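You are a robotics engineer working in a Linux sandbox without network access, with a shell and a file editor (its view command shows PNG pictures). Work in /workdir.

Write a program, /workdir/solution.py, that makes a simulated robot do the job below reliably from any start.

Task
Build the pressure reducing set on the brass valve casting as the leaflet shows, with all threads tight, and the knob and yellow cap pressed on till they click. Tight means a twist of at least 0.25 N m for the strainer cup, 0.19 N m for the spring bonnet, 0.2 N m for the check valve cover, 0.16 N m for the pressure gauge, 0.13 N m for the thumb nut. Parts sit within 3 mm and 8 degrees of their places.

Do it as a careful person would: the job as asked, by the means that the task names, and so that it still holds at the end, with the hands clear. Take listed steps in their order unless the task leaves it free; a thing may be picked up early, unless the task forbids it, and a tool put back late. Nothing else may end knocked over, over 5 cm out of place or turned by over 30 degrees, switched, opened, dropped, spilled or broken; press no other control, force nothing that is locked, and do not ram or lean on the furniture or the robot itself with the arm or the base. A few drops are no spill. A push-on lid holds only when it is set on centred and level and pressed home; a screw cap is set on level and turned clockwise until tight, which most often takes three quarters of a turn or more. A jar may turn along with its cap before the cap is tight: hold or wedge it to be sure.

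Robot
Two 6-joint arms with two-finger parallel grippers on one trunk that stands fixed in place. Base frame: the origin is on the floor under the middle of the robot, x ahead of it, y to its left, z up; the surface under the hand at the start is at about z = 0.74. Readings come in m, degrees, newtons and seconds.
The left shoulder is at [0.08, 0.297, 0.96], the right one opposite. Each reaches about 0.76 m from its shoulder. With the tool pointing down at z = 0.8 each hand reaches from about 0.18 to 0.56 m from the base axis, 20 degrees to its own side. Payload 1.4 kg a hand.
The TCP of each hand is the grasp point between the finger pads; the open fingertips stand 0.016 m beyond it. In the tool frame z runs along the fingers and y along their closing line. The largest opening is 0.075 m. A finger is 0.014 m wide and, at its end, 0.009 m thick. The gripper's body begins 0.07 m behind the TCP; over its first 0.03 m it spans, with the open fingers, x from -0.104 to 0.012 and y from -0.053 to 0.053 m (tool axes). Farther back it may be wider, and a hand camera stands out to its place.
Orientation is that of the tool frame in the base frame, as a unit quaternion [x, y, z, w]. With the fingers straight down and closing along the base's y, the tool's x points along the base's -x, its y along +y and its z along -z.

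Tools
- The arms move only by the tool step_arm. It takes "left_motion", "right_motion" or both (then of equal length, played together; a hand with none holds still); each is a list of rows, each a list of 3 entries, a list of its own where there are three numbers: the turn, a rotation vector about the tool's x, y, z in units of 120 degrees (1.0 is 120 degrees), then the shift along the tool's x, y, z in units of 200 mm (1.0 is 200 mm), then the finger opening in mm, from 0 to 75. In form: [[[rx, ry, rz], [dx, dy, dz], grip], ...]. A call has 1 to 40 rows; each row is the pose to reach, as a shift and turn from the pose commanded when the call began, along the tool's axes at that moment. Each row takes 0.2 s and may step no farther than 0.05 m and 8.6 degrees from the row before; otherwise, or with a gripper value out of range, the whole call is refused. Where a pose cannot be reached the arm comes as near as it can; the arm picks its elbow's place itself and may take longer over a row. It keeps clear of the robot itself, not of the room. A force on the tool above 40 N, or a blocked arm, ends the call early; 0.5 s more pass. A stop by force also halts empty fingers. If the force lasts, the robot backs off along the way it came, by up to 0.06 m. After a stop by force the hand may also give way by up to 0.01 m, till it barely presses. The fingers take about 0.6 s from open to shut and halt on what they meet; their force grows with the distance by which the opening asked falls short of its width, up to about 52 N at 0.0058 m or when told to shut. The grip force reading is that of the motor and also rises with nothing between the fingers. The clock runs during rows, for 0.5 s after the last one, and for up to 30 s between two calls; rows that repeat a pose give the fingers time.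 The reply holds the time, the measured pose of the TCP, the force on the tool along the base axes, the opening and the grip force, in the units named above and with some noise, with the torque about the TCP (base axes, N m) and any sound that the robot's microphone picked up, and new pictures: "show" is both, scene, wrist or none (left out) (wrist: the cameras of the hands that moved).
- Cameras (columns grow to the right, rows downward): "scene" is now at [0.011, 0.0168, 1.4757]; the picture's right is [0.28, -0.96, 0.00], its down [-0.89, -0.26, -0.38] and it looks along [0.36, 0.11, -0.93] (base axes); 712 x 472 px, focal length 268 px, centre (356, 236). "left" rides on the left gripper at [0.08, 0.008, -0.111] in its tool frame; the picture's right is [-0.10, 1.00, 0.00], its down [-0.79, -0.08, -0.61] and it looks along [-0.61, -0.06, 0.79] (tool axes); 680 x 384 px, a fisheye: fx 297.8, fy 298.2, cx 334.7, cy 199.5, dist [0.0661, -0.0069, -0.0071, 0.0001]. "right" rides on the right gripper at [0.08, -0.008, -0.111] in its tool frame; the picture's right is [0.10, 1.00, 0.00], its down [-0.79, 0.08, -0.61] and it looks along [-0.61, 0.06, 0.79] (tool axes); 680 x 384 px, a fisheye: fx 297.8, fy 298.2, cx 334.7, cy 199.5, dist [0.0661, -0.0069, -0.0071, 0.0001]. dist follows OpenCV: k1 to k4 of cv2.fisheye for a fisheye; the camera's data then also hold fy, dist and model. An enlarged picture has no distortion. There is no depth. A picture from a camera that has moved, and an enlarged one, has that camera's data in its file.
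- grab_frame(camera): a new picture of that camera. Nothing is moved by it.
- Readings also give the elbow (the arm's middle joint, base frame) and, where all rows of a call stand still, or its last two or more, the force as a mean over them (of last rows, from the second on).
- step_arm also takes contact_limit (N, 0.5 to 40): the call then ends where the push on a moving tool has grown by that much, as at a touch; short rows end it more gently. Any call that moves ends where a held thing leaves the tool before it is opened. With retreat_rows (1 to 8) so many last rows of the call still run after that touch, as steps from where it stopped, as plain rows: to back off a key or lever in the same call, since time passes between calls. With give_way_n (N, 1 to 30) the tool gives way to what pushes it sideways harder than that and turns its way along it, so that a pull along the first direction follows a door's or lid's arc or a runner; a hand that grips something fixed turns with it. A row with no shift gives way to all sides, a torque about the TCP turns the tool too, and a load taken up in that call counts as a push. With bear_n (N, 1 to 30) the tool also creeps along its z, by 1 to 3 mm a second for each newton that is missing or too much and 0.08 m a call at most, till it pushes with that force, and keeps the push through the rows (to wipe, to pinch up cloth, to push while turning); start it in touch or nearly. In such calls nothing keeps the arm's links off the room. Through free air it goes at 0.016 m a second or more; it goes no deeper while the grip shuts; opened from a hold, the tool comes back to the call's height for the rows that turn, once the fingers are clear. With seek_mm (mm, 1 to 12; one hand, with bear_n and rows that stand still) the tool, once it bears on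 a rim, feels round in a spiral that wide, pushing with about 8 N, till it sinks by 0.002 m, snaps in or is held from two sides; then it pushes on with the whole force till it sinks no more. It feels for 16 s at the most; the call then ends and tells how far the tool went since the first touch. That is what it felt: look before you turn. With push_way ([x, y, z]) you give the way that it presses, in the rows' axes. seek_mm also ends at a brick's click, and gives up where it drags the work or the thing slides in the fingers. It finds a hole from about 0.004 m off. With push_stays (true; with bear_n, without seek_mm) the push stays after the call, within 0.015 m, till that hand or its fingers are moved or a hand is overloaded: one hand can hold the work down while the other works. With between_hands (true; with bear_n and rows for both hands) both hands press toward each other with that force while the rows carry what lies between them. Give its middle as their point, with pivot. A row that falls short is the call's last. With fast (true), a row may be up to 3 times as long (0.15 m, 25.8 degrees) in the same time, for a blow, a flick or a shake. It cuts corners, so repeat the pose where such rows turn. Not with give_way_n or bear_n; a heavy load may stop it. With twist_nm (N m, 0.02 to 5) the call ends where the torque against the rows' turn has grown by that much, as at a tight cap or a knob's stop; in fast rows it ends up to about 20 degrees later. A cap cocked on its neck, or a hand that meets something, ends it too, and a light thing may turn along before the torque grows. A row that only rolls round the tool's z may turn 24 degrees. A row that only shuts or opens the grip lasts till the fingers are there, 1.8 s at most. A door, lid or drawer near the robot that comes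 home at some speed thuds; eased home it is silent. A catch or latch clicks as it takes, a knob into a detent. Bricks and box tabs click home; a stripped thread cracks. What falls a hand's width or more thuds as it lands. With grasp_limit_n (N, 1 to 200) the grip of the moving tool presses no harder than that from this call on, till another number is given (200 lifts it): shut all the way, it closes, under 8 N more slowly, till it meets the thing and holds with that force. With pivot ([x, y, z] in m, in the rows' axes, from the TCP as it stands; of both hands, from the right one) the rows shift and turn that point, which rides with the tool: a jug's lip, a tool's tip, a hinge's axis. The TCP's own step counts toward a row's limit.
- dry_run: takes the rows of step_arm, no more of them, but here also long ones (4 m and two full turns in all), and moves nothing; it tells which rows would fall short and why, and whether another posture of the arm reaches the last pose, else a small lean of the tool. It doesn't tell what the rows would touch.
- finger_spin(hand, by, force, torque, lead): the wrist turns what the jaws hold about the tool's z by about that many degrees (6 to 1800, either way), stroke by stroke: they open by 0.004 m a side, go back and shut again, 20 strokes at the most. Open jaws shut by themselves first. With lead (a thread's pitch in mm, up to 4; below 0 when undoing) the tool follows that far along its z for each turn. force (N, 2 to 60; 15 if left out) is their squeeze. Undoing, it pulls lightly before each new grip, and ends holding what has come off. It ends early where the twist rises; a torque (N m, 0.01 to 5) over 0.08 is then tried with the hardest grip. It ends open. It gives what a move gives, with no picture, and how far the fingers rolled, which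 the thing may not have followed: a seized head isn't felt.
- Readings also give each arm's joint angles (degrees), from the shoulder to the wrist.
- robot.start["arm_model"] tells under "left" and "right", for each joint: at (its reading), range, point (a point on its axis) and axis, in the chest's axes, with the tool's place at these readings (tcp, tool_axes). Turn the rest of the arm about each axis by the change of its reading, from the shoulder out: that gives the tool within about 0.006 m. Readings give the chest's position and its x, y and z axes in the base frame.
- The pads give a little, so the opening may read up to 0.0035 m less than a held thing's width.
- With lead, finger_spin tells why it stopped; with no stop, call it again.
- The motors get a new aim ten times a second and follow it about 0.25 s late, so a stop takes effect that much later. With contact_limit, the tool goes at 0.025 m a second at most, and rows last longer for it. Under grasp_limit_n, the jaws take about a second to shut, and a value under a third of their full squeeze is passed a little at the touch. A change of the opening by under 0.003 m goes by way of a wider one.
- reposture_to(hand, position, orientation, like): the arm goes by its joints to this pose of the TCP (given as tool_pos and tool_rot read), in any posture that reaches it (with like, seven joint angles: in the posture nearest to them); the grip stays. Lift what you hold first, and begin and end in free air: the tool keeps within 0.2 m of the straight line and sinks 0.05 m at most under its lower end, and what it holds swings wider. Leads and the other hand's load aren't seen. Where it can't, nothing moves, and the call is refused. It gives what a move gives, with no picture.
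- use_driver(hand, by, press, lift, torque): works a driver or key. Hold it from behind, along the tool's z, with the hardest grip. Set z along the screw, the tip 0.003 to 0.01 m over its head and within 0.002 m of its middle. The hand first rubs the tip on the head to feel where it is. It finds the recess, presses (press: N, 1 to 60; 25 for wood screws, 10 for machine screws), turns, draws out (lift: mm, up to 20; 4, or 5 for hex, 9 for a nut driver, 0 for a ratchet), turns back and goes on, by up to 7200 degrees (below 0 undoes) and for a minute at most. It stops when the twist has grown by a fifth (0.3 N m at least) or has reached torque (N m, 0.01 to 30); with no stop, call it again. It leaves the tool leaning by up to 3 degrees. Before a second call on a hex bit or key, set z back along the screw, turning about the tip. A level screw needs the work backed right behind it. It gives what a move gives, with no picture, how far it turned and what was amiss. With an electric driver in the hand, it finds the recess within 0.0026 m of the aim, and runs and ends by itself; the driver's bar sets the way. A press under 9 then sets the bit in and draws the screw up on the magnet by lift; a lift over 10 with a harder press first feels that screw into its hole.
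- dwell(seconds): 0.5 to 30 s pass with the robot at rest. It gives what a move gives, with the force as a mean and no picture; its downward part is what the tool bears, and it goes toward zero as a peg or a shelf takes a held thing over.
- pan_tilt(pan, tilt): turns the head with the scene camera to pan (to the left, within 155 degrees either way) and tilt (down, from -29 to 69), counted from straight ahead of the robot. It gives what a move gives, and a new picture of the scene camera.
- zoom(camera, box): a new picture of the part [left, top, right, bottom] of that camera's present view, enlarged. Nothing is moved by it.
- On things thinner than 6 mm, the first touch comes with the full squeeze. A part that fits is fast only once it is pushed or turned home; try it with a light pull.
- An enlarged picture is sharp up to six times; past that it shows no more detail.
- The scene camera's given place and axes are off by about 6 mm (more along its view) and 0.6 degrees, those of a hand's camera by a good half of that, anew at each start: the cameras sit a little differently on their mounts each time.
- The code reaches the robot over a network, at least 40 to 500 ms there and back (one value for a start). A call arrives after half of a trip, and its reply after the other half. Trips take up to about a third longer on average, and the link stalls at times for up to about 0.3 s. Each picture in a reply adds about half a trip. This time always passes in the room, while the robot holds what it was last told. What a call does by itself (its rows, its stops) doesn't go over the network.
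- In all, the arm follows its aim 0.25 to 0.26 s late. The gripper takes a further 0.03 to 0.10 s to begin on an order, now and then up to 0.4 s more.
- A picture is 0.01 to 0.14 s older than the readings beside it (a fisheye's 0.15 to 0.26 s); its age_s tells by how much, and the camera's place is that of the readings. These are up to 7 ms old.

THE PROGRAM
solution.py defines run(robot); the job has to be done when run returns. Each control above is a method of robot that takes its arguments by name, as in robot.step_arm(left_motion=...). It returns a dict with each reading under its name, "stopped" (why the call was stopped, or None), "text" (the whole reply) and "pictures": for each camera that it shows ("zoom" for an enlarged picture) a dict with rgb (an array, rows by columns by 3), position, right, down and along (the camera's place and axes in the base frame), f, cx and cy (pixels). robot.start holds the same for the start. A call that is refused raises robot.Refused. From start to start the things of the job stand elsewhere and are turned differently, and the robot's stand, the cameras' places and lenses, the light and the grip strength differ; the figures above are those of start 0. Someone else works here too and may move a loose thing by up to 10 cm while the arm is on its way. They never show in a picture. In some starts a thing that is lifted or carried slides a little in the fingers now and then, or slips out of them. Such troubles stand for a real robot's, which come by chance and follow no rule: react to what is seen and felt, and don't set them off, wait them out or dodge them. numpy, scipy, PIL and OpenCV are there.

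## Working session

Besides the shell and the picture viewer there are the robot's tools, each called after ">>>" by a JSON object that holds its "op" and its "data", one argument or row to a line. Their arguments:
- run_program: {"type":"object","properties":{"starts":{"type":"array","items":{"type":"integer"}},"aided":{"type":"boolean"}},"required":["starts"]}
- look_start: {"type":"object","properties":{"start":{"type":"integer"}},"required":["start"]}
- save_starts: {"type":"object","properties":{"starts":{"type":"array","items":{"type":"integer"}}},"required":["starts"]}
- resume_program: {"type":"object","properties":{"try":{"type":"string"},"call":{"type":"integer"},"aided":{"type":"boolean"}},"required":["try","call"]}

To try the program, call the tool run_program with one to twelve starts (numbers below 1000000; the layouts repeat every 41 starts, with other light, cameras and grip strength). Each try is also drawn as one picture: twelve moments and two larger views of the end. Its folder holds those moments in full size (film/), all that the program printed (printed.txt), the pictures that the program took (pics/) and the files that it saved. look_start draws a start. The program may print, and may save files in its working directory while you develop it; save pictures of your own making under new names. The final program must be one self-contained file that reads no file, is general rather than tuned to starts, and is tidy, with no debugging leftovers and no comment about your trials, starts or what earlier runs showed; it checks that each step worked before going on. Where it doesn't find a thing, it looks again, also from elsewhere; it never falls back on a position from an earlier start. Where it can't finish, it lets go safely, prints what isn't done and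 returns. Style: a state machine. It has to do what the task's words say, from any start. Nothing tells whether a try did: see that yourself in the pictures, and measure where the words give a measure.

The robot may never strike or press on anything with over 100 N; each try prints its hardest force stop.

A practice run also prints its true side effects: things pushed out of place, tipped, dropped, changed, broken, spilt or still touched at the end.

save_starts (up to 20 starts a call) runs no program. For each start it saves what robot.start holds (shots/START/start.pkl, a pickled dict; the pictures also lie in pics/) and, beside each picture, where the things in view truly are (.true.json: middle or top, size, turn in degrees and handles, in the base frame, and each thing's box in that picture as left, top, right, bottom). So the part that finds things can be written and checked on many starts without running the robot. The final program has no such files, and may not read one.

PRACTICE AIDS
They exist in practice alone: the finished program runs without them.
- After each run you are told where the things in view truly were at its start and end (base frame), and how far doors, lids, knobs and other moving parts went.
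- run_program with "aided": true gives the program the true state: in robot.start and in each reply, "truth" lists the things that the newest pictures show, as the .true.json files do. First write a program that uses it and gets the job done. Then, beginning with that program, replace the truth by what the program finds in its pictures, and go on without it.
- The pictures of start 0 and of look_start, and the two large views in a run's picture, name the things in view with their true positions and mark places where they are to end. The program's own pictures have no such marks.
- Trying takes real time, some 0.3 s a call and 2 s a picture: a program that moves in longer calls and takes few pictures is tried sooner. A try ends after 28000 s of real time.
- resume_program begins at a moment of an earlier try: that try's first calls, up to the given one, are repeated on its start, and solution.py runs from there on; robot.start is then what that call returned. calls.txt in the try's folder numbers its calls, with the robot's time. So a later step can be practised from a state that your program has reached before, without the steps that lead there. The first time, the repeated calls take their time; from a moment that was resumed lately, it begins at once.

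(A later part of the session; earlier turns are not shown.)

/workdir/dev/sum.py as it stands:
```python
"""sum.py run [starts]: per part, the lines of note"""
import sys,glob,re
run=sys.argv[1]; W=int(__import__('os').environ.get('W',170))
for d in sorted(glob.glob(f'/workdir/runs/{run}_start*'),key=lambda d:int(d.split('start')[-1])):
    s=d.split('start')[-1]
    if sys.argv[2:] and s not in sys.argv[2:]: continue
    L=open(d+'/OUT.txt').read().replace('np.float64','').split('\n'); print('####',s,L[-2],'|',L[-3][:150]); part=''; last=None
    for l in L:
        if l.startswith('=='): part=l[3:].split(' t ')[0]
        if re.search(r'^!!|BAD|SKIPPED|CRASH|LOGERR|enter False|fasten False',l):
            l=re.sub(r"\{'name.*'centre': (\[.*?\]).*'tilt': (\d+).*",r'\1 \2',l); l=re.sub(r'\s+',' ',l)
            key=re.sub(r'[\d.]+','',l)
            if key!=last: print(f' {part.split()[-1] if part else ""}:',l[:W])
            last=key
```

>>> {"op": "run_program", "data": {
  "starts": [84,50,51,53,54,55,56,57,59,60,62,63]
}}

```text
start 84: the program ran to its end; ended at 3076 s after 2089 calls; force stops 0; side effects: pr nut on the floor; picture: runs/035_start84/film.png
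truly, at the start (base frame, m): valve casting middle [0.342, -0.32, 0.773], turned -90.0 degrees; strainer mesh middle [0.452, 0.22, 0.794], turned -90.0 degrees; cup seal middle [0.314, 0.22, 0.766], turned -90.0 degrees; reducer cartridge middle [0.357, 0.156, 0.771], turned 92.0 degrees; diaphragm middle [0.314, 0.15, 0.771], turned -90.0 degrees; slip ring middle [0.413, -0.079, 0.759], turned -107.0 degrees; coil spring middle [0.468, -0.195, 0.76], turned 34.0 degrees; spring plate middle [0.194, 0.18, 0.749], turned -71.0 degrees; check valve middle [0.402, -0.199, 0.758], turned -178.0 degrees; fibre washer middle [0.314, 0.01, 0.766], turned -90.0 degrees; stop lever middle [0.25, 0.124, 0.766], turned -90.0 degrees; strainer cup middle [0.517, 0.186, 0.771], turned -40.0 degrees; spring bonnet middle [0.399, 0.094, 0.791], turned -109.0 degrees; setting knob middle [0.245, -0.148, 0.749], turned -142.0 degrees; check valve cover middle [0.223, -0.268, 0.753], turned 47.0 degrees; test point cap middle [0.279, -0.221, 0.748], turned 123.0 degrees
truly, at the end (base frame, m): valve casting middle [0.341, -0.32, 0.773], turned -92.0 degrees; strainer mesh middle [0.343, -0.261, 0.807], turned -165.0 degrees; cup seal middle [0.343, -0.261, 0.784], turned -60.0 degrees; stop lever middle [0.347, -0.182, 0.794], turned -92.0 degrees; strainer cup middle [0.343, -0.261, 0.816], turned -168.0 degrees; spring bonnet middle [0.341, -0.321, 0.83], turned 141.0 degrees; setting knob middle [0.341, -0.321, 0.864], turned 167.0 degrees; check valve cover middle [0.339, -0.375, 0.806], turned -72.0 degrees; test point cap middle [0.337, -0.407, 0.793], turned -47.0 degrees; pressure gauge middle [0.336, -0.441, 0.8], turned 79.0 degrees; clip pack middle [0.312, 0.44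, 0.749], turned -86.0 degrees; olive pack middle [0.422, 0.44, 0.749], turned -86.0 degrees; brown site box right inner wall middle [0.304, 0.549, 0.741], turned to 0.0 degrees (shut 90.0, open 0.0); brown site box right wall top middle [0.304, 0.578, 0.741], turned to 0.0 degrees (shut 90.0, open 0.0); brown site box right outer wall middle [0.304, 0.607, 0.741], turned to 0.0 degrees (shut 90.0, open 0.0); brown site box right back ear middle [0.385, 0.612, 0.741], turned to 0.0 degrees (shut 90.0, open 0.0)
truly, parts that move: brown site box right inner wall turns from 90 (shut) to 0 (open) degrees: 0 at the start, 0 to 0 on the way, 0 at the end; brown site box right wall top turns from 90 (shut) to 0 (open) degrees: 0 at the start, 0 to 0 on the way, 0 at the end; brown site box right outer wall turns from 90 (shut) to 0 (open) degrees: 0 at the start, 0 to 0 on the way, 0 at the end; brown site box right back ear turns from 90 (shut) to 0 (open) degrees: 0 at the start, 0 to 0 on the way, 0 at the end; brown site box right lid wing turns from 90 (shut) to 0 (open) degrees: 0 at the start, 0 to 0 on the way, 0 at the end; brown site box right front ear turns from 90 (shut) to 0 (open) degrees: -0 at the start, -0 to -0 on the way, -0 at the end; brown site box front wall turns from 90 (shut) to 0 (open) degrees: 0 at the start, 0 to 0 on the way, 0 at the end

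start 50: the program ran to its end; ended at 2239 s after 1653 calls; force stops 0; side effects: none; picture: runs/035_start50/film.png
truly, at the start (base frame, m): valve casting middle [0.414, -0.242, 0.773], turned 89.0 degrees; strainer mesh middle [0.552, 0.27, 0.794], turned -90.0 degrees; cup seal middle [0.414, 0.27, 0.766], turned -90.0 degrees; reducer cartridge middle [0.36, 0.078, 0.771], turned 140.0 degrees; diaphragm middle [0.414, 0.2, 0.771], turned -90.0 degrees; slip ring middle [0.604, 0.284, 0.745], turned -111.0 degrees; coil spring middle [0.3, 0.203, 0.76], turned -149.0 degrees; spring plate middle [0.463, 0.025, 0.763], turned -146.0 degrees; check valve middle [0.297, -0.132, 0.758], turned 3.0 degrees; fibre washer middle [0.414, 0.06, 0.766], turned -90.0 degrees; stop lever middle [0.35, 0.174, 0.766], turned -90.0 degrees; strainer cup middle [0.514, 0.347, 0.771], turned -123.0 degrees; spring bonnet middle [0.384, 0.345, 0.777], turned -76.0 degrees; setting knob middle [0.489, -0.052, 0.757], turned 155.0 degrees; check valve cover middle [0.321, -0.106, 0.755], turned -62.0 degrees; test point cap middle [0.337, -0.131, 0.748], turned 14.0 degrees
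truly, at the end (base frame, m): valve casting middle [0.417, -0.241, 0.773], turned 88.0 degrees; strainer mesh middle [0.415, -0.299, 0.807], turned 83.0 degrees; fibre washer middle [0.418, -0.185, 0.791], turned -131.0 degrees; stop lever middle [0.412, -0.378, 0.794], turned 86.0 degrees; strainer cup middle [0.416, -0.299, 0.816], turned 138.0 degrees; spring bonnet middle [0.417, -0.239, 0.83], turned -143.0 degrees; setting knob middle [0.417, -0.239, 0.864], turned 78.0 degrees; check valve cover middle [0.419, -0.185, 0.806], turned -38.0 degrees; test point cap middle [0.42, -0.153, 0.793], turned 69.0 degrees; pressure gauge middle [0.421, -0.119, 0.8], turned -147.0 degrees; thumb nut middle [0.414, -0.355, 0.803], turned -162.0 degrees; clip pack middle [0.412, 0.49, 0.749], turned -86.0 degrees; olive pack middle [0.522, 0.49, 0.749], turned -86.0 degrees; brown site box right inner wall middle [0.404, 0.599, 0.741], turned to 0.0 degrees (shut 90.0, open 0.0); reducer kit board middle [0.452, 0.13, 0.754], turned -90.0 degrees; brown site box right wall top middle [0.404, 0.628, 0.741], turned to 0.0 degrees (shut 90.0, open 0.0)
truly, parts that move: brown site box right inner wall turns from 90 (shut) to 0 (open) degrees: 0 at the start, 0 to 0 on the way, 0 at the end; brown site box right wall top turns from 90 (shut) to 0 (open) degrees: 0 at the start, 0 to 0 on the way, 0 at the end

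start 51: the program ran to its end; ended at 2586 s after 1726 calls; force stops 0; side effects: none; picture: runs/035_start51/film.png
truly, at the start (base frame, m): valve casting middle [0.37, -0.284, 0.773], turned -91.0 degrees; strainer mesh middle [0.502, 0.27, 0.794], turned -90.0 degrees; cup seal middle [0.364, 0.27, 0.766], turned -90.0 degrees; reducer cartridge middle [0.271, 0.242, 0.77], turned -95.0 degrees; diaphragm middle [0.364, 0.2, 0.771], turned -90.0 degrees; slip ring middle [0.3, 0.328, 0.745], turned -168.0 degrees; coil spring middle [0.374, 0.001, 0.774], turned -51.0 degrees; spring plate middle [0.496, 0.019, 0.763], turned 105.0 degrees; check valve middle [0.301, 0.078, 0.772], turned -83.0 degrees; fibre washer middle [0.364, 0.06, 0.766], turned -90.0 degrees; stop lever middle [0.3, 0.174, 0.766], turned -90.0 degrees; strainer cup middle [0.586, 0.197, 0.761], turned -102.0 degrees; spring bonnet middle [0.436, 0.286, 0.791], turned -29.0 degrees; setting knob middle [0.36, 0.147, 0.763], turned -177.0 degrees; check valve cover middle [0.256, -0.046, 0.76], turned -111.0 degrees; test point cap middle [0.401, 0.059, 0.762], turned 82.0 degrees
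truly, at the end (base frame, m): valve casting middle [0.329, -0.291, 0.773], turned -107.0 degrees; strainer mesh middle [0.346, -0.235, 0.807], turned 173.0 degrees; cup seal middle [0.346, -0.235, 0.784], turned -54.0 degrees; fibre washer middle [0.312, -0.345, 0.791], turned -142.0 degrees; stop lever middle [0.37, -0.16, 0.794], turned -110.0 degrees; strainer cup middle [0.346, -0.235, 0.816], turned 28.0 degrees; spring bonnet middle [0.328, -0.293, 0.83], turned -80.0 degrees; setting knob middle [0.328, -0.293, 0.864], turned -124.0 degrees; check valve cover middle [0.313, -0.344, 0.806], turned -146.0 degrees; test point cap middle [0.303, -0.375, 0.793], turned 13.0 degrees; pressure gauge middle [0.293, -0.407, 0.8], turned 56.0 degrees; thumb nut middle [0.362, -0.182, 0.803], turned 177.0 degrees; clip pack middle [0.362, 0.49, 0.749], turned -86.0 degrees; olive pack middle [0.472, 0.49, 0.749], turned -86.0 degrees; brown site box right inner wall middle [0.354, 0.599, 0.741], turned to 0.0 degrees (shut 90.0, open 0.0); reducer kit board middle [0.402, 0.13, 0.754], turned -90.0 degrees
truly, parts that move: brown site box right inner wall turns from 90 (shut) to 0 (open) degrees: 0 at the start, 0 to 0 on the way, 0 at the end

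start 53: the program ran to its end; ended at 1904 s after 1531 calls; force stops 0; side effects: none; picture: runs/035_start53/film.png
truly, at the start (base frame, m): valve casting middle [0.308, -0.238, 0.773], turned -77.0 degrees; strainer mesh middle [0.502, 0.32, 0.794], turned -90.0 degrees; cup seal middle [0.364, 0.32, 0.766], turned -90.0 degrees; reducer cartridge middle [0.435, 0.409, 0.757], turned -173.0 degrees; diaphragm middle [0.364, 0.25, 0.771], turned -90.0 degrees; slip ring middle [0.282, 0.049, 0.759], turned 20.0 degrees; coil spring middle [0.572, 0.334, 0.76], turned 140.0 degrees; spring plate middle [0.525, 0.225, 0.763], turned -56.0 degrees; check valve middle [0.491, -0.078, 0.758], turned -2.0 degrees; fibre washer middle [0.364, 0.11, 0.766], turned -90.0 degrees; stop lever middle [0.3, 0.224, 0.766], turned -90.0 degrees; strainer cup middle [0.394, -0.046, 0.76], turned -89.0 degrees; spring bonnet middle [0.511, 0.384, 0.777], turned 94.0 degrees; setting knob middle [0.431, -0.115, 0.749], turned -126.0 degrees; check valve cover middle [0.245, 0.241, 0.753], turned 30.0 degrees; test point cap middle [0.474, 0.04, 0.762], turned 5.0 degrees
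truly, at the end (base frame, m): valve casting middle [0.306, -0.237, 0.773], turned -80.0 degrees; strainer mesh middle [0.295, -0.18, 0.807], turned -173.0 degrees; cup seal middle [0.295, -0.18, 0.784], turned -3.0 degrees; fibre washer middle [0.316, -0.292, 0.791], turned -100.0 degrees; stop lever middle [0.282, -0.101, 0.794], turned -82.0 degrees; strainer cup middle [0.296, -0.18, 0.816], turned 117.0 degrees; spring bonnet middle [0.306, -0.239, 0.83], turned 61.0 degrees; setting knob middle [0.306, -0.239, 0.864], turned -140.0 degrees; check valve cover middle [0.316, -0.292, 0.806], turned -114.0 degrees; test point cap middle [0.322, -0.324, 0.793], turned 137.0 degrees; pressure gauge middle [0.328, -0.357, 0.8], turned -51.0 degrees; thumb nut middle [0.286, -0.125, 0.803], turned -74.0 degrees; clip pack middle [0.362, 0.54, 0.749], turned -86.0 degrees; reducer kit board middle [0.402, 0.18, 0.754], turned -90.0 degrees; olive pack middle [0.472, 0.54, 0.749], turned -86.0 degrees; brown site box right inner wall middle [0.354, 0.649, 0.741], turned to 0.0 degrees (shut 90.0, open 0.0)
truly, parts that move: brown site box right inner wall turns from 90 (shut) to 0 (open) degrees: 0 at the start, 0 to 0 on the way, 0 at the end

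start 54: the program ran to its end; ended at 2284 s after 1673 calls; force stops 0; side effects: none; picture: runs/035_start54/film.png
truly, at the start (base frame, m): valve casting middle [0.508, -0.229, 0.773], turned 72.0 degrees; strainer mesh middle [0.552, 0.32, 0.794], turned -90.0 degrees; cup seal middle [0.414, 0.32, 0.766], turned -90.0 degrees; reducer cartridge middle [0.284, 0.127, 0.751], turned 90.0 degrees; diaphragm middle [0.414, 0.25, 0.771], turned -90.0 degrees; slip ring middle [0.309, 0.219, 0.754], turned 90.0 degrees; coil spring middle [0.457, 0.171, 0.774], turned -68.0 degrees; spring plate middle [0.404, -0.006, 0.749], turned 27.0 degrees; check valve middle [0.501, 0.151, 0.772], turned 5.0 degrees; fibre washer middle [0.414, 0.11, 0.766], turned -90.0 degrees; stop lever middle [0.35, 0.224, 0.766], turned -90.0 degrees; strainer cup middle [0.643, 0.311, 0.76], turned 88.0 degrees; spring bonnet middle [0.495, 0.067, 0.791], turned 99.0 degrees; setting knob middle [0.493, -0.024, 0.749], turned -88.0 degrees; check valve cover middle [0.351, 0.348, 0.767], turned 69.0 degrees; test point cap middle [0.47, 0.299, 0.762], turned -152.0 degrees
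truly, at the end (base frame, m): valve casting middle [0.46, -0.24, 0.773], turned 73.0 degrees; strainer mesh middle [0.442, -0.295, 0.807], turned 151.0 degrees; cup seal middle [0.442, -0.296, 0.784], turned -30.0 degrees; stop lever middle [0.418, -0.371, 0.794], turned 70.0 degrees; strainer cup middle [0.442, -0.296, 0.816], turned -19.0 degrees; spring bonnet middle [0.46, -0.239, 0.83], turned 29.0 degrees; setting knob middle [0.46, -0.239, 0.864], turned -7.0 degrees; check valve cover middle [0.476, -0.187, 0.806], turned 144.0 degrees; test point cap middle [0.486, -0.156, 0.793], turned -85.0 degrees; pressure gauge middle [0.496, -0.124, 0.8], turned -41.0 degrees; thumb nut middle [0.426, -0.349, 0.803], turned 126.0 degrees; clip pack middle [0.412, 0.54, 0.749], turned -86.0 degrees; reducer kit board middle [0.452, 0.18, 0.754], turned -90.0 degrees; olive pack middle [0.522, 0.54, 0.749], turned -86.0 degrees; brown site box right inner wall middle [0.404, 0.649, 0.741], turned to 0.0 degrees (shut 90.0, open 0.0); brown site box right wall top middle [0.404, 0.678, 0.741], turned to 0.0 degrees (shut 90.0, open 0.0)
truly, parts that move: brown site box right inner wall turns from 90 (shut) to 0 (open) degrees: 0 at the start, 0 to 0 on the way, 0 at the end; brown site box right wall top turns from 90 (shut) to 0 (open) degrees: 0 at the start, 0 to 0 on the way, 0 at the end

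start 55: the program ran to its end; ended at 2845 s after 1904 calls; force stops 0; side effects: none; picture: runs/035_start55/film.png
truly, at the start (base frame, m): valve casting middle [0.406, -0.318, 0.773], turned 88.0 degrees; strainer mesh middle [0.602, 0.22, 0.794], turned -90.0 degrees; cup seal middle [0.464, 0.22, 0.766], turned -90.0 degrees; reducer cartridge middle [0.474, 0.091, 0.771], turned 72.0 degrees; diaphragm middle [0.464, 0.15, 0.771], turned -90.0 degrees; slip ring middle [0.579, -0.13, 0.745], turned 26.0 degrees; coil spring middle [0.504, -0.209, 0.76], turned 148.0 degrees; spring plate middle [0.389, -0.003, 0.763], turned -55.0 degrees; check valve middle [0.408, 0.184, 0.772], turned -4.0 degrees; fibre washer middle [0.464, 0.01, 0.766], turned -90.0 degrees; stop lever middle [0.4, 0.124, 0.766], turned -90.0 degrees; strainer cup middle [0.583, 0.048, 0.785], turned 104.0 degrees; spring bonnet middle [0.545, 0.286, 0.777], turned 19.0 degrees; setting knob middle [0.48, 0.278, 0.749], turned 82.0 degrees; check valve cover middle [0.492, -0.16, 0.755], turned -41.0 degrees; test point cap middle [0.688, 0.126, 0.748], turned -161.0 degrees
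truly, at the end (base frame, m): valve casting middle [0.435, -0.383, 0.773], turned 31.0 degrees; strainer mesh middle [0.385, -0.413, 0.807], turned -130.0 degrees; stop lever middle [0.316, -0.453, 0.794], turned 28.0 degrees; strainer cup middle [0.385, -0.413, 0.816], turned -48.0 degrees; spring bonnet middle [0.437, -0.382, 0.83], turned -173.0 degrees; setting knob middle [0.437, -0.382, 0.864], turned 145.0 degrees; check valve cover middle [0.483, -0.354, 0.806], turned -97.0 degrees; test point cap middle [0.51, -0.337, 0.793], turned 163.0 degrees; pressure gauge middle [0.539, -0.32, 0.8], turned -2.0 degrees; thumb nut middle [0.338, -0.442, 0.803], turned 46.0 degrees; clip pack middle [0.462, 0.44, 0.749], turned -86.0 degrees; brown site box right inner wall middle [0.454, 0.549, 0.741], turned to 0.0 degrees (shut 90.0, open 0.0); brown site box right front ear middle [0.372, 0.612, 0.741], turned to -0.0 degrees (shut 90.0, open 0.0); brown site box right wall top middle [0.454, 0.578, 0.741], turned to 0.0 degrees (shut 90.0, open 0.0); olive pack middle [0.572, 0.44, 0.749], turned -86.0 degrees; brown site box right outer wall middle [0.454, 0.607, 0.741], turned to 0.0 degrees (shut 90.0, open 0.0)
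truly, parts that move: brown site box right front ear turns from 90 (shut) to 0 (open) degrees: -0 at the start, -0 to -0 on the way, -0 at the end; brown site box front wall turns from 90 (shut) to 0 (open) degrees: 0 at the start, 0 to 0 on the way, 0 at the end; brown site box right outer wall turns from 90 (shut) to 0 (open) degrees: 0 at the start, 0 to 0 on the way, 0 at the end; brown site box right inner wall turns from 90 (shut) to 0 (open) degrees: 0 at the start, 0 to 0 on the way, 0 at the end; brown site box right wall top turns from 90 (shut) to 0 (open) degrees: 0 at the start, 0 to 0 on the way, 0 at the end

start 56: the program ran to its end; ended at 2678 s after 2158 calls; force stops 0; side effects: none; picture: runs/035_start56/film.png
truly, at the start (base frame, m): valve casting middle [0.537, -0.263, 0.773], turned 71.0 degrees; strainer mesh middle [0.602, 0.32, 0.794], turned -90.0 degrees; cup seal middle [0.464, 0.32, 0.766], turned -90.0 degrees; reducer cartridge middle [0.4, 0.391, 0.751], turned 1.0 degrees; diaphragm middle [0.464, 0.25, 0.771], turned -90.0 degrees; slip ring middle [0.679, 0.308, 0.745], turned 160.0 degrees; coil spring middle [0.54, 0.279, 0.774], turned -45.0 degrees; spring plate middle [0.333, 0.17, 0.749], turned -47.0 degrees; check valve middle [0.379, -0.097, 0.758], turned 130.0 degrees; fibre washer middle [0.464, 0.11, 0.766], turned -90.0 degrees; stop lever middle [0.4, 0.224, 0.766], turned -90.0 degrees; strainer cup middle [0.445, 0.404, 0.771], turned -85.0 degrees; spring bonnet middle [0.613, -0.022, 0.782], turned -4.0 degrees; setting knob middle [0.577, 0.124, 0.763], turned -117.0 degrees; check valve cover middle [0.39, 0.291, 0.767], turned -74.0 degrees; test point cap middle [0.34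, 0.246, 0.748], turned -16.0 degrees
truly, at the end (base frame, m): valve casting middle [0.487, -0.249, 0.773], turned 98.0 degrees; strainer mesh middle [0.495, -0.308, 0.807], turned 24.0 degrees; cup seal middle [0.495, -0.308, 0.784], turned 6.0 degrees; stop lever middle [0.504, -0.387, 0.794], turned 94.0 degrees; strainer cup middle [0.495, -0.307, 0.816], turned -103.0 degrees; spring bonnet middle [0.487, -0.248, 0.83], turned -25.0 degrees; setting knob middle [0.487, -0.248, 0.864], turned 68.0 degrees; check valve cover middle [0.479, -0.194, 0.806], turned -139.0 degrees; test point cap middle [0.475, -0.163, 0.793], turned -34.0 degrees; pressure gauge middle [0.471, -0.129, 0.8], turned -55.0 degrees; thumb nut middle [0.502, -0.363, 0.803], turned 24.0 degrees; clip pack middle [0.462, 0.54, 0.749], turned -86.0 degrees; reducer kit board middle [0.502, 0.18, 0.754], turned -90.0 degrees; olive pack middle [0.572, 0.54, 0.749], turned -86.0 degrees; brown site box right inner wall middle [0.454, 0.649, 0.741], turned to 0.0 degrees (shut 90.0, open 0.0); brown site box right wall top middle [0.454, 0.678, 0.741], turned to 0.0 degrees (shut 90.0, open 0.0)
truly, parts that move: brown site box right front ear turns from 90 (shut) to 0 (open) degrees: -0 at the start, -0 to -0 on the way, -0 at the end; brown site box right inner wall turns from 90 (shut) to 0 (open) degrees: 0 at the start, 0 to 0 on the way, 0 at the end; brown site box front wall turns from 90 (shut) to 0 (open) degrees: 0 at the start, 0 to 0 on the way, 0 at the end; brown site box right wall top turns from 90 (shut) to 0 (open) degrees: 0 at the start, 0 to 0 on the way, 0 at the end

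start 57: the program ran to its end; ended at 2337 s after 1662 calls; force stops 0; side effects: none; picture: runs/035_start57/film.png
truly, at the start (base frame, m): valve casting middle [0.356, -0.294, 0.773], turned -73.0 degrees; strainer mesh middle [0.502, 0.27, 0.794], turned -90.0 degrees; cup seal middle [0.364, 0.27, 0.766], turned -90.0 degrees; reducer cartridge middle [0.437, 0.236, 0.771], turned 25.0 degrees; diaphragm middle [0.364, 0.2, 0.771], turned -90.0 degrees; slip ring middle [0.393, 0.341, 0.745], turned 84.0 degrees; coil spring middle [0.497, -0.072, 0.76], turned -70.0 degrees; spring plate middle [0.375, 0.124, 0.763], turned 51.0 degrees; check valve middle [0.442, 0.021, 0.772], turned 81.0 degrees; fibre washer middle [0.364, 0.06, 0.766], turned -90.0 degrees; stop lever middle [0.3, 0.174, 0.766], turned -90.0 degrees; strainer cup middle [0.462, 0.149, 0.785], turned 149.0 degrees; spring bonnet middle [0.473, 0.345, 0.777], turned 65.0 degrees; setting knob middle [0.502, -0.145, 0.749], turned -8.0 degrees; check valve cover middle [0.239, 0.061, 0.753], turned -123.0 degrees; test point cap middle [0.275, 0.272, 0.762], turned 127.0 degrees
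truly, at the end (base frame, m): valve casting middle [0.338, -0.289, 0.773], turned -83.0 degrees; strainer mesh middle [0.332, -0.231, 0.807], turned 169.0 degrees; cup seal middle [0.332, -0.231, 0.784], turned -117.0 degrees; stop lever middle [0.323, -0.152, 0.794], turned -87.0 degrees; strainer cup middle [0.331, -0.231, 0.816], turned 57.0 degrees; spring bonnet middle [0.338, -0.291, 0.83], turned 18.0 degrees; setting knob middle [0.338, -0.291, 0.864], turned -77.0 degrees; check valve cover middle [0.344, -0.344, 0.806], turned 151.0 degrees; test point cap middle [0.348, -0.376, 0.793], turned -31.0 degrees; pressure gauge middle [0.352, -0.41, 0.8], turned -19.0 degrees; thumb nut middle [0.325, -0.175, 0.803], turned 106.0 degrees; clip pack middle [0.362, 0.49, 0.749], turned -86.0 degrees; olive pack middle [0.472, 0.49, 0.749], turned -86.0 degrees; brown site box right inner wall middle [0.354, 0.599, 0.741], turned to 0.0 degrees (shut 90.0, open 0.0); reducer kit board middle [0.402, 0.13, 0.754], turned -90.0 degrees; brown site box right wall top middle [0.354, 0.628, 0.741], turned to 0.0 degrees (shut 90.0, open 0.0)
truly, parts that move: brown site box right inner wall turns from 90 (shut) to 0 (open) degrees: 0 at the start, 0 to 0 on the way, 0 at the end; brown site box right wall top turns from 90 (shut) to 0 (open) degrees: 0 at the start, 0 to 0 on the way, 0 at the end

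start 59: the program ran to its end; ended at 2296 s after 1716 calls; force stops 0; side effects: none; picture: runs/035_start59/film.png
truly, at the start (base frame, m): valve casting middle [0.41, -0.18, 0.773], turned -92.0 degrees; strainer mesh middle [0.552, 0.37, 0.794], turned -90.0 degrees; cup seal middle [0.414, 0.37, 0.766], turned -90.0 degrees; reducer cartridge middle [0.364, 0.111, 0.771], turned 138.0 degrees; diaphragm middle [0.414, 0.3, 0.771], turned -90.0 degrees; slip ring middle [0.33, 0.405, 0.755], turned 114.0 degrees; coil spring middle [0.53, 0.192, 0.774], turned 31.0 degrees; spring plate middle [0.302, 0.138, 0.749], turned 156.0 degrees; check valve middle [0.504, 0.372, 0.772], turned -66.0 degrees; fibre washer middle [0.414, 0.16, 0.766], turned -90.0 degrees; stop lever middle [0.35, 0.274, 0.766], turned -90.0 degrees; strainer cup middle [0.551, 0.251, 0.785], turned -73.0 degrees; spring bonnet middle [0.539, -0.043, 0.777], turned -138.0 degrees; setting knob middle [0.564, 0.141, 0.763], turned -94.0 degrees; check valve cover middle [0.403, 0.03, 0.753], turned 101.0 degrees; test point cap middle [0.305, 0.322, 0.748], turned 21.0 degrees
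truly, at the end (base frame, m): valve casting middle [0.394, -0.157, 0.773], turned -118.0 degrees; strainer mesh middle [0.421, -0.106, 0.807], turned -93.0 degrees; cup seal middle [0.421, -0.106, 0.784], turned 171.0 degrees; fibre washer middle [0.368, -0.206, 0.791], turned 71.0 degrees; stop lever middle [0.461, -0.037, 0.794], turned -121.0 degrees; strainer cup middle [0.422, -0.106, 0.816], turned 71.0 degrees; spring bonnet middle [0.393, -0.159, 0.83], turned -23.0 degrees; setting knob middle [0.393, -0.159, 0.864], turned 60.0 degrees; check valve cover middle [0.368, -0.206, 0.806], turned -88.0 degrees; test point cap middle [0.353, -0.235, 0.793], turned -115.0 degrees; pressure gauge middle [0.337, -0.265, 0.8], turned 24.0 degrees; thumb nut middle [0.448, -0.057, 0.803], turned -164.0 degrees; reducer kit board middle [0.452, 0.23, 0.754], turned -90.0 degrees; clip pack middle [0.412, 0.59, 0.749], turned -86.0 degrees; olive pack middle [0.522, 0.59, 0.749], turned -86.0 degrees; brown site box right inner wall middle [0.404, 0.699, 0.741], turned to 0.0 degrees (shut 90.0, open 0.0)
truly, parts that move: brown site box right inner wall turns from 90 (shut) to 0 (open) degrees: 0 at the start, 0 to 0 on the way, 0 at the end

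start 60: the program ran to its end; ended at 2105 s after 1718 calls; force stops 0; side effects: none; picture: runs/035_start60/film.png
truly, at the start (base frame, m): valve casting middle [0.483, -0.299, 0.773], turned -16.0 degrees; strainer mesh middle [0.602, 0.22, 0.794], turned -90.0 degrees; cup seal middle [0.464, 0.22, 0.766], turned -90.0 degrees; reducer cartridge middle [0.664, 0.155, 0.757], turned -139.0 degrees; diaphragm middle [0.464, 0.15, 0.771], turned -90.0 degrees; slip ring middle [0.587, -0.144, 0.745], turned -95.0 degrees; coil spring middle [0.572, 0.064, 0.774], turned -166.0 degrees; spring plate middle [0.526, -0.001, 0.763], turned 114.0 degrees; check valve middle [0.378, -0.029, 0.772], turned -149.0 degrees; fibre washer middle [0.464, 0.01, 0.766], turned -90.0 degrees; stop lever middle [0.4, 0.124, 0.766], turned -90.0 degrees; strainer cup middle [0.575, 0.308, 0.771], turned 107.0 degrees; spring bonnet middle [0.648, 0.275, 0.782], turned -3.0 degrees; setting knob middle [0.429, -0.11, 0.749], turned 34.0 degrees; check valve cover middle [0.338, 0.074, 0.753], turned -160.0 degrees; test point cap middle [0.622, 0.057, 0.762], turned 80.0 degrees
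truly, at the end (base frame, m): valve casting middle [0.425, -0.285, 0.773], turned -20.0 degrees; strainer mesh middle [0.369, -0.265, 0.807], turned -4.0 degrees; cup seal middle [0.369, -0.265, 0.784], turned 105.0 degrees; fibre washer middle [0.476, -0.304, 0.791], turned -16.0 degrees; stop lever middle [0.295, -0.237, 0.794], turned -23.0 degrees; strainer cup middle [0.37, -0.265, 0.816], turned 78.0 degrees; spring bonnet middle [0.426, -0.285, 0.83], turned -145.0 degrees; setting knob middle [0.426, -0.285, 0.864], turned -55.0 degrees; check valve cover middle [0.477, -0.304, 0.806], turned -140.0 degrees; test point cap middle [0.507, -0.315, 0.793], turned 4.0 degrees; pressure gauge middle [0.539, -0.327, 0.8], turned -33.0 degrees; thumb nut middle [0.317, -0.246, 0.803], turned 89.0 degrees; clip pack middle [0.462, 0.44, 0.749], turned -86.0 degrees; brown site box right inner wall middle [0.454, 0.549, 0.741], turned to 0.0 degrees (shut 90.0, open 0.0); brown site box right front ear middle [0.373, 0.612, 0.741], turned to -0.0 degrees (shut 90.0, open 0.0); brown site box right wall top middle [0.454, 0.578, 0.741], turned to 0.0 degrees (shut 90.0, open 0.0)
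truly, parts that move: brown site box right inner wall turns from 90 (shut) to 0 (open) degrees: 0 at the start, 0 to 0 on the way, 0 at the end; brown site box right front ear turns from 90 (shut) to 0 (open) degrees: -0 at the start, -0 to -0 on the way, -0 at the end; brown site box right wall top turns from 90 (shut) to 0 (open) degrees: 0 at the start, 0 to 0 on the way, 0 at the end

start 62: the program ran to its end; ended at 2340 s after 1718 calls; force stops 0; side effects: none; picture: runs/035_start62/film.png
truly, at the start (base frame, m): valve casting middle [0.478, -0.206, 0.773], turned -93.0 degrees; strainer mesh middle [0.552, 0.37, 0.794], turned -90.0 degrees; cup seal middle [0.414, 0.37, 0.766], turned -90.0 degrees; reducer cartridge middle [0.465, 0.448, 0.757], turned -41.0 degrees; diaphragm middle [0.414, 0.3, 0.771], turned -90.0 degrees; slip ring middle [0.487, 0.346, 0.759], turned -69.0 degrees; coil spring middle [0.539, 0.006, 0.76], turned -131.0 degrees; spring plate middle [0.32, 0.375, 0.763], turned 170.0 degrees; check valve middle [0.402, 0.028, 0.758], turned -96.0 degrees; fibre washer middle [0.414, 0.16, 0.766], turned -90.0 degrees; stop lever middle [0.35, 0.274, 0.766], turned -90.0 degrees; strainer cup middle [0.363, 0.436, 0.771], turned 114.0 degrees; spring bonnet middle [0.348, -0.028, 0.777], turned 77.0 degrees; setting knob middle [0.289, 0.247, 0.749], turned -145.0 degrees; check valve cover middle [0.561, 0.315, 0.767], turned -81.0 degrees; pressure gauge middle [0.624, 0.338, 0.761], turned -137.0 degrees
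truly, at the end (base frame, m): valve casting middle [0.476, -0.206, 0.773], turned -92.0 degrees; strainer mesh middle [0.477, -0.148, 0.807], turned -69.0 degrees; cup seal middle [0.477, -0.148, 0.784], turned -49.0 degrees; fibre washer middle [0.474, -0.262, 0.791], turned 115.0 degrees; stop lever middle [0.48, -0.069, 0.794], turned -93.0 degrees; strainer cup middle [0.477, -0.148, 0.816], turned -50.0 degrees; spring bonnet middle [0.476, -0.208, 0.83], turned 89.0 degrees; setting knob middle [0.476, -0.208, 0.864], turned 128.0 degrees; check valve cover middle [0.474, -0.262, 0.806], turned -154.0 degrees; test point cap middle [0.473, -0.294, 0.793], turned 88.0 degrees; pressure gauge middle [0.472, -0.328, 0.8], turned 109.0 degrees; thumb nut middle [0.479, -0.092, 0.803], turned -118.0 degrees; reducer kit board middle [0.452, 0.23, 0.754], turned -90.0 degrees; clip pack middle [0.412, 0.59, 0.749], turned -86.0 degrees; olive pack middle [0.522, 0.59, 0.749], turned -86.0 degrees; brown site box right inner wall middle [0.404, 0.699, 0.741], turned to 0.0 degrees (shut 90.0, open 0.0)
truly, parts that move: brown site box right front ear turns from 90 (shut) to 0 (open) degrees: -0 at the start, -0 to -0 on the way, -0 at the end; brown site box right inner wall turns from 90 (shut) to 0 (open) degrees: 0 at the start, 0 to 0 on the way, 0 at the end; brown site box right wall top turns from 90 (shut) to 0 (open) degrees: 0 at the start, 0 to 0 on the way, 0 at the end

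start 63: the program ran to its end; ended at 2023 s after 1656 calls; force stops 0; side effects: none; picture: runs/035_start63/film.png
truly, at the start (base frame, m): valve casting middle [0.342, -0.161, 0.773], turned -69.0 degrees; strainer mesh middle [0.502, 0.37, 0.794], turned -90.0 degrees; cup seal middle [0.364, 0.37, 0.766], turned -90.0 degrees; reducer cartridge middle [0.249, 0.245, 0.757], turned -111.0 degrees; diaphragm middle [0.364, 0.3, 0.771], turned -90.0 degrees; slip ring middle [0.478, -0.016, 0.745], turned 67.0 degrees; coil spring middle [0.274, 0.362, 0.774], turned 78.0 degrees; spring plate middle [0.467, 0.288, 0.763], turned 20.0 degrees; check valve middle [0.365, 0.025, 0.75], turned -4.0 degrees; fibre washer middle [0.364, 0.16, 0.766], turned -90.0 degrees; stop lever middle [0.3, 0.274, 0.766], turned -90.0 degrees; strainer cup middle [0.424, 0.422, 0.771], turned 86.0 degrees; spring bonnet middle [0.584, 0.311, 0.777], turned -2.0 degrees; setting knob middle [0.482, 0.201, 0.763], turned -147.0 degrees; check valve cover middle [0.281, 0.039, 0.753], turned 166.0 degrees; test point cap middle [0.222, 0.156, 0.748], turned -155.0 degrees
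truly, at the end (base frame, m): valve casting middle [0.34, -0.161, 0.773], turned -71.0 degrees; strainer mesh middle [0.321, -0.106, 0.807], turned 146.0 degrees; cup seal middle [0.321, -0.106, 0.784], turned -33.0 degrees; fibre washer middle [0.358, -0.214, 0.791], turned -114.0 degrees; stop lever middle [0.296, -0.03, 0.794], turned -73.0 degrees; strainer cup middle [0.321, -0.106, 0.816], turned 93.0 degrees; spring bonnet middle [0.341, -0.162, 0.83], turned -176.0 degrees; setting knob middle [0.341, -0.162, 0.864], turned -123.0 degrees; check valve cover middle [0.358, -0.213, 0.806], turned 37.0 degrees; test point cap middle [0.369, -0.244, 0.793], turned 146.0 degrees; pressure gauge middle [0.38, -0.276, 0.8], turned -104.0 degrees; thumb nut middle [0.303, -0.053, 0.803], turned 133.0 degrees; reducer kit board middle [0.402, 0.23, 0.754], turned -90.0 degrees; clip pack middle [0.362, 0.59, 0.749], turned -86.0 degrees; olive pack middle [0.472, 0.59, 0.749], turned -86.0 degrees; brown site box right inner wall middle [0.354, 0.699, 0.741], turned to 0.0 degrees (shut 90.0, open 0.0)
truly, parts that move: brown site box right inner wall turns from 90 (shut) to 0 (open) degrees: 0 at the start, 0 to 0 on the way, 0 at the end
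```

```bash
cd /workdir; W=190 python3 dev/sum.py 035 | cut -c1-200 | head -150
```

```text
#### 50 END t 2238 cpu 196 | The set is built.
 washer: !! check the fibre washer is not seen to be in its place t 1131 n 863 None
#### 51 END t 2586 cpu 189 | The set is built.
 cup:  fasten False 124 245 245 244 152 [ 1 6 8 5 6 3 10 9 9 6 7 11 7 8 ]False 1060 [ 6 8 10 16 14 18 20 25 30 40 35 35 26 33 22 16 20 31 15 13 8 14 11 13 11 9 11 9 4 5 6 5 10 4 9 5 7 0 2 0 1 0 2 
 cup: !! fit the strainer cup slipped out of the fingers t 602 n 386 None
 cover: !! fetch the fingers did not get down to the check valve cover t 1508 n 1038 None
#### 53 END t 1904 cpu 165 | The set is built.
 ring:  enter False L[-0.7 -0.2 71.9] S[-3. -0.5 62.7] start 58 n 501
#### 54 END t 2284 cpu 232 | The set is built.
#### 55 END t 2845 cpu 240 | The set is built.
 cup: !! check the casting is not where it was seen t 615 n 396 None
 diaphragm: !! fetch the fingers did not get down to the diaphragm t 750 n 500 None
 washer: !! check the fibre washer is not seen to be in its place t 1400 n 956 None
 nut:  fasten False -49 89 90 90 90 90 90 90 90 90 90 90 90 90 90 90 90 90 90 90 90 89 90 90 21 [ 5 5 4 6 3 6 3 3 1 9 3 5 4 6 ]False 2141 [ 6 5 7 5 7 11 9 11 17 19 18 26 21 23 26 18 1 ]False 2182 
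 nut: !! fit the thumb nut slipped out of the fingers t 2739 n 1831 None
#### 56 END t 2678 cpu 248 | The set is built.
 seal:  enter False L[ 0.5 0.1 59.6] S[-0.9 -0.2 53.6] start 43 n 152
 seal:  enter False L[-0.1 -0.1 57. ] S[ 0. 0.2 51.8] start 43 n 168
 cup: !! check the strainer cup is not seen to be in its place t 546 n 420 None
 washer:  enter False L[-0.2 0.5 63.9] S[ 1.5 0.7 59.4] start 50 n 1062
 washer:  enter False L[ 0.4 -0.1 65.2] S[ 1.3 0.3 60.2] start 50 n 1110
 gauge:  fasten False -26 39! 26 69 69 69 70 70 70 70 70 70 [-1.1 -7.7 44.4] F 1
 gauge: !! fit the pressure gauge slipped out of the fingers t 1874 n 1527 None
 gauge:  fasten False 78 112 [-1. -1.8 42.6] F 3
 gauge: !! revisit the pressure gauge slipped out of the fingers t 1946 n 1586 None
#### 57 END t 2337 cpu 183 | The set is built.
 bonnet: !! fetch the fingers did not get down to the spring bonnet t 943 n 692 None
#### 59 END t 2296 cpu 189 | The set is built.
 cup: !! check the casting is not where it was seen t 462 n 338 None
#### 60 END t 2105 cpu 196 | The set is built.
 washer:  enter False L[-0.3 -0.1 63.5] S[ 1.4 0.4 60. ] start 50 n 903
 washer:  enter False L[-0.1 -0.2 64.7] S[ 2.6 0. 58.8] start 50 n 923
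 washer:  enter False L[ 0.5 -0. 65.9] S[ 1.2 -0.1 59.5] start 50 n 939
#### 62 END t 2340 cpu 236 | The set is built.
 gauge: !! fetch the fingers did not get down to the pressure gauge t 1719 n 1313 None
#### 63 END t 2023 cpu 180 | The set is built.
 ring:  enter False L[ 0.4 0.2 72.7] S[-2.8 -1.1 64.4] start 58 n 513
 bonnet: !! fetch the left arm cannot reach there t 770 n 684 None
#### 84 END t 3076 cpu 413 | The set is built.
 seal: !! fetch no way was found to take the cup seal as it lay t 138 n 91 None
 seal:  enter False L[-0.1 -0.1 57.3] S[-0.3 -0. 49.5] start 43 n 179
 seal:  enter False L[-0.7 0.1 57.3] S[ 0.3 -0.2 49.4] start 43 n 194
 cartridge:  enter False L[-0.3 0.3 54.8] S[-0.9 0.3 46.7] E[-1.3 1. 46.6] start 42 n 446
 cartridge:  enter False L[-0.7 0.1 54.4] S[-0.2 -0.2 47. ] E[-0.6 -2. 46.7] start 42 n 471
 cartridge:  enter False L[ 0.1 -0.3 56.1] S[-1.1 0. 46.9] E[-0.9 -1.7 46.8] start 42 n 492
 cartridge:  enter False L[ 0.8 -0.1 57.3] S[-0.2 -0.2 47.3] E[-0.7 0.9 47.4] start 42 n 517
 cartridge:  enter False L[-0.5 -0.4 55.5] S[-1.4 0.1 47.3] E[-1.3 -1.1 47.4] start 42 n 534
 cartridge:  enter False L[ 0.1 -0.2 55.7] S[-1. 0.2 47.2] E[-1.1 1.1 47.3] start 42 n 551
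 cartridge: !! fit the reducer cartridge did not go in t 865 n 553 None
 nut:  enter False L[ 0. -0.6 67.9] S[ 2.1 0.6 64. ] E[ 1.1 1.1 63.6] start 62 n 1396
 nut:  fasten False 99 [-0.7 0.1 61.5] F -1
 nut: !! fit the thumb nut slipped out of the fingers t 2149 n 1422 None
 nut: !! fetch the thumb nut is not where it was seen t 2221 n 1477 None
 nut: !! revisit the fingers did not close on the thumb nut as they should t 2270 n 1516 None
 nut: !! fetch the thumb nut is not where it was seen t 2512 n 1689 None
 nut: !! revisit the fingers did not close on the thumb nut as they should t 2564 n 1727 None
 nut: !! fetch the thumb nut is not where it was seen t 2808 n 1900 None
 nut: !! revisit the fingers did not close on the thumb nut as they should t 2864 n 1941 None
 nut: !! fetch the thumb nut is not where it was seen t 3068 n 2087 None
 nut: SKIPPED thumb nut
```

```bash
cd /workdir && sed -n '/== thumb nut/,$p' runs/035_start84/OUT.txt | cut -c1-260 | head -70
```

```text
== thumb nut t 2052
  look r thumb nut mat 1 c0.90 s0.90 [0.83] moved [-0.48  1.33  0.03] tilt 0 None n 1376
    closed at [-0.88 -0.47  0.47]
  pick r thumb nut c 1.0 lean 0 at [ 0.4  -0.02] w 19/18.7 ok True t 2066
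    yaw 90 span -100 50 d 295
    held [0.68, 0.71, 0.43] d [-0.11 -0.15 -0.  ] axis [ 0.29 -0.09]
    port mat 1 [0.48] moved [0.13 0.58] -0.8
    enter False L[ 0.  -0.6 67.9] S[ 2.1  0.6 64. ] E[ 1.1  1.1 63.6] start 62 n 1396
    held [0.67, 0.68, 0.37] d [-0.71 -0.2  -0.  ] axis [ 0.33 -0.14]
    port mat 1 [0.5] moved [-0.16 -0.14] -0.3
    enter True L[-0.7 -0.2 66.6] S[-1.  -0.4 64.1] E[-1.4  0.4 62.9] start 62 n 1415
    fasten False 99 [-0.7  0.1 61.5] F -1
!! fit the thumb nut slipped out of the fingers t 2149 n 1422 None
Setback in fit: the thumb nut slipped out of the fingers
SURVEY t 2169 missing [] casting [ 334.54 -314.22] -92 sh 0.49 tilted {} mem 368
    yaw 90 span -100 50 d 296
    port mat 1 [0.45] moved [ 0.09 -0.09] -0.0
    SEEN None sh 0.36 TRUE None  t 2187 n 1452
SURVEY t 2203 missing [] casting [ 334.51 -314.23] -92 sh 0.5 tilted {'thumb nut': 97} mem 368
  look r thumb nut mat 1 c0.04 s0.07 [] moved None tilt None None n 1477
!! fetch the thumb nut is not where it was seen t 2221 n 1477 None
Setback in fetch: the thumb nut is not where it was seen
SURVEY t 2241 missing [] casting [ 334.47 -314.19] -92 sh 0.5 tilted {} mem 379
    yaw 90 span -100 50 d 296
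    port mat 1 [0.46] moved [ 0.06 -0.17] -0.0
    SEEN None sh 0.38 TRUE None  t 2259 n 1507
    RETAKE
!! revisit the fingers did not close on the thumb nut as they should t 2270 n 1516 None
Setback in revisit: the fingers did not close on the thumb nut as they should
SURVEY t 2291 missing [] casting [ 334.49 -314.2 ] -92 sh 0.5 tilted {} mem 379
    yaw 90 span -100 50 d 296
    port mat 1 f0.30 [0.43, 0.43, 0.24, 0.26, 0.32, 0.4] moved [ 0.25 -0.13] -0.0
    SEEN None sh 0.36 TRUE None  t 2312 n 1547
SURVEY t 2329 missing ['thumb nut'] casting [ 334.52 -314.24] -92 sh 0.49 tilted {} mem 379
  scan left [0.2  0.33] ['thumb nut']
  scan left [0.2  0.17] ['thumb nut']
  scan left [0.2  0.01] ['thumb nut']
  scan right [ 0.2  -0.15] ['thumb nut']
  scan right [ 0.2  -0.31] ['thumb nut']
  scan right [ 0.2  -0.47] ['thumb nut']
  scan left [0.35 0.33] ['thumb nut']
  scan left [0.35 0.17] ['thumb nut']
  scan left [0.35 0.01] ['thumb nut']
  scan right [ 0.35 -0.15] ['thumb nut']
  scan right [ 0.35 -0.31] ['thumb nut']
  scan right [ 0.35 -0.47] ['thumb nut']
  scan left [0.5  0.33] ['thumb nut']
  scan left [0.5  0.17] ['thumb nut']
  scan left [0.5  0.01] ['thumb nut']
  scan right [ 0.5  -0.15] ['thumb nut']
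  scan right [ 0.5  -0.31] ['thumb nut']
  scan right [ 0.5  -0.47] ['thumb nut']
  scan left [0.65 0.33] ['thumb nut']
  scan left [0.65 0.17] ['thumb nut']
  scan left [0.65 0.01] ['thumb nut']
  scan right [ 0.65 -0.15] ['thumb nut']
  scan right [ 0.65 -0.31] ['thumb nut']
  scan right [ 0.65 -0.47] []
!! fetch the thumb nut is not where it was seen t 2512 n 1689 None
Setback in fetch: the thumb nut is not where it was seen
SURVEY t 2531 missing [] casting [ 334.45 -314.17] -92 sh 0.51 tilted {} mem 379
    yaw 90 span -100 50 d 296
    port mat 1 f0.31 [0.45, 0.47, 0.29, 0.27, 0.35, 0.34] moved [0.69 0.  ] -0.1
    SEEN None sh 0.37 TRUE None  t 2552 n 1717
    RETAKE
!! revisit the fingers did not close on the thumb nut as they should t 2564 n 1727 None
Setback in revisit: the fingers did not close on the thumb nut as they should
SURVEY t 2586 missing [] casting [ 334.48 -314.2 ] -92 sh 0.5 tilted {} mem 379
    yaw 90 span -100 50 d 296
    port mat 1 f0.31 [0.44, 0.47, 0.27, 0.27, 0.33, 0.38] moved [0.45 0.07] 0.1
```

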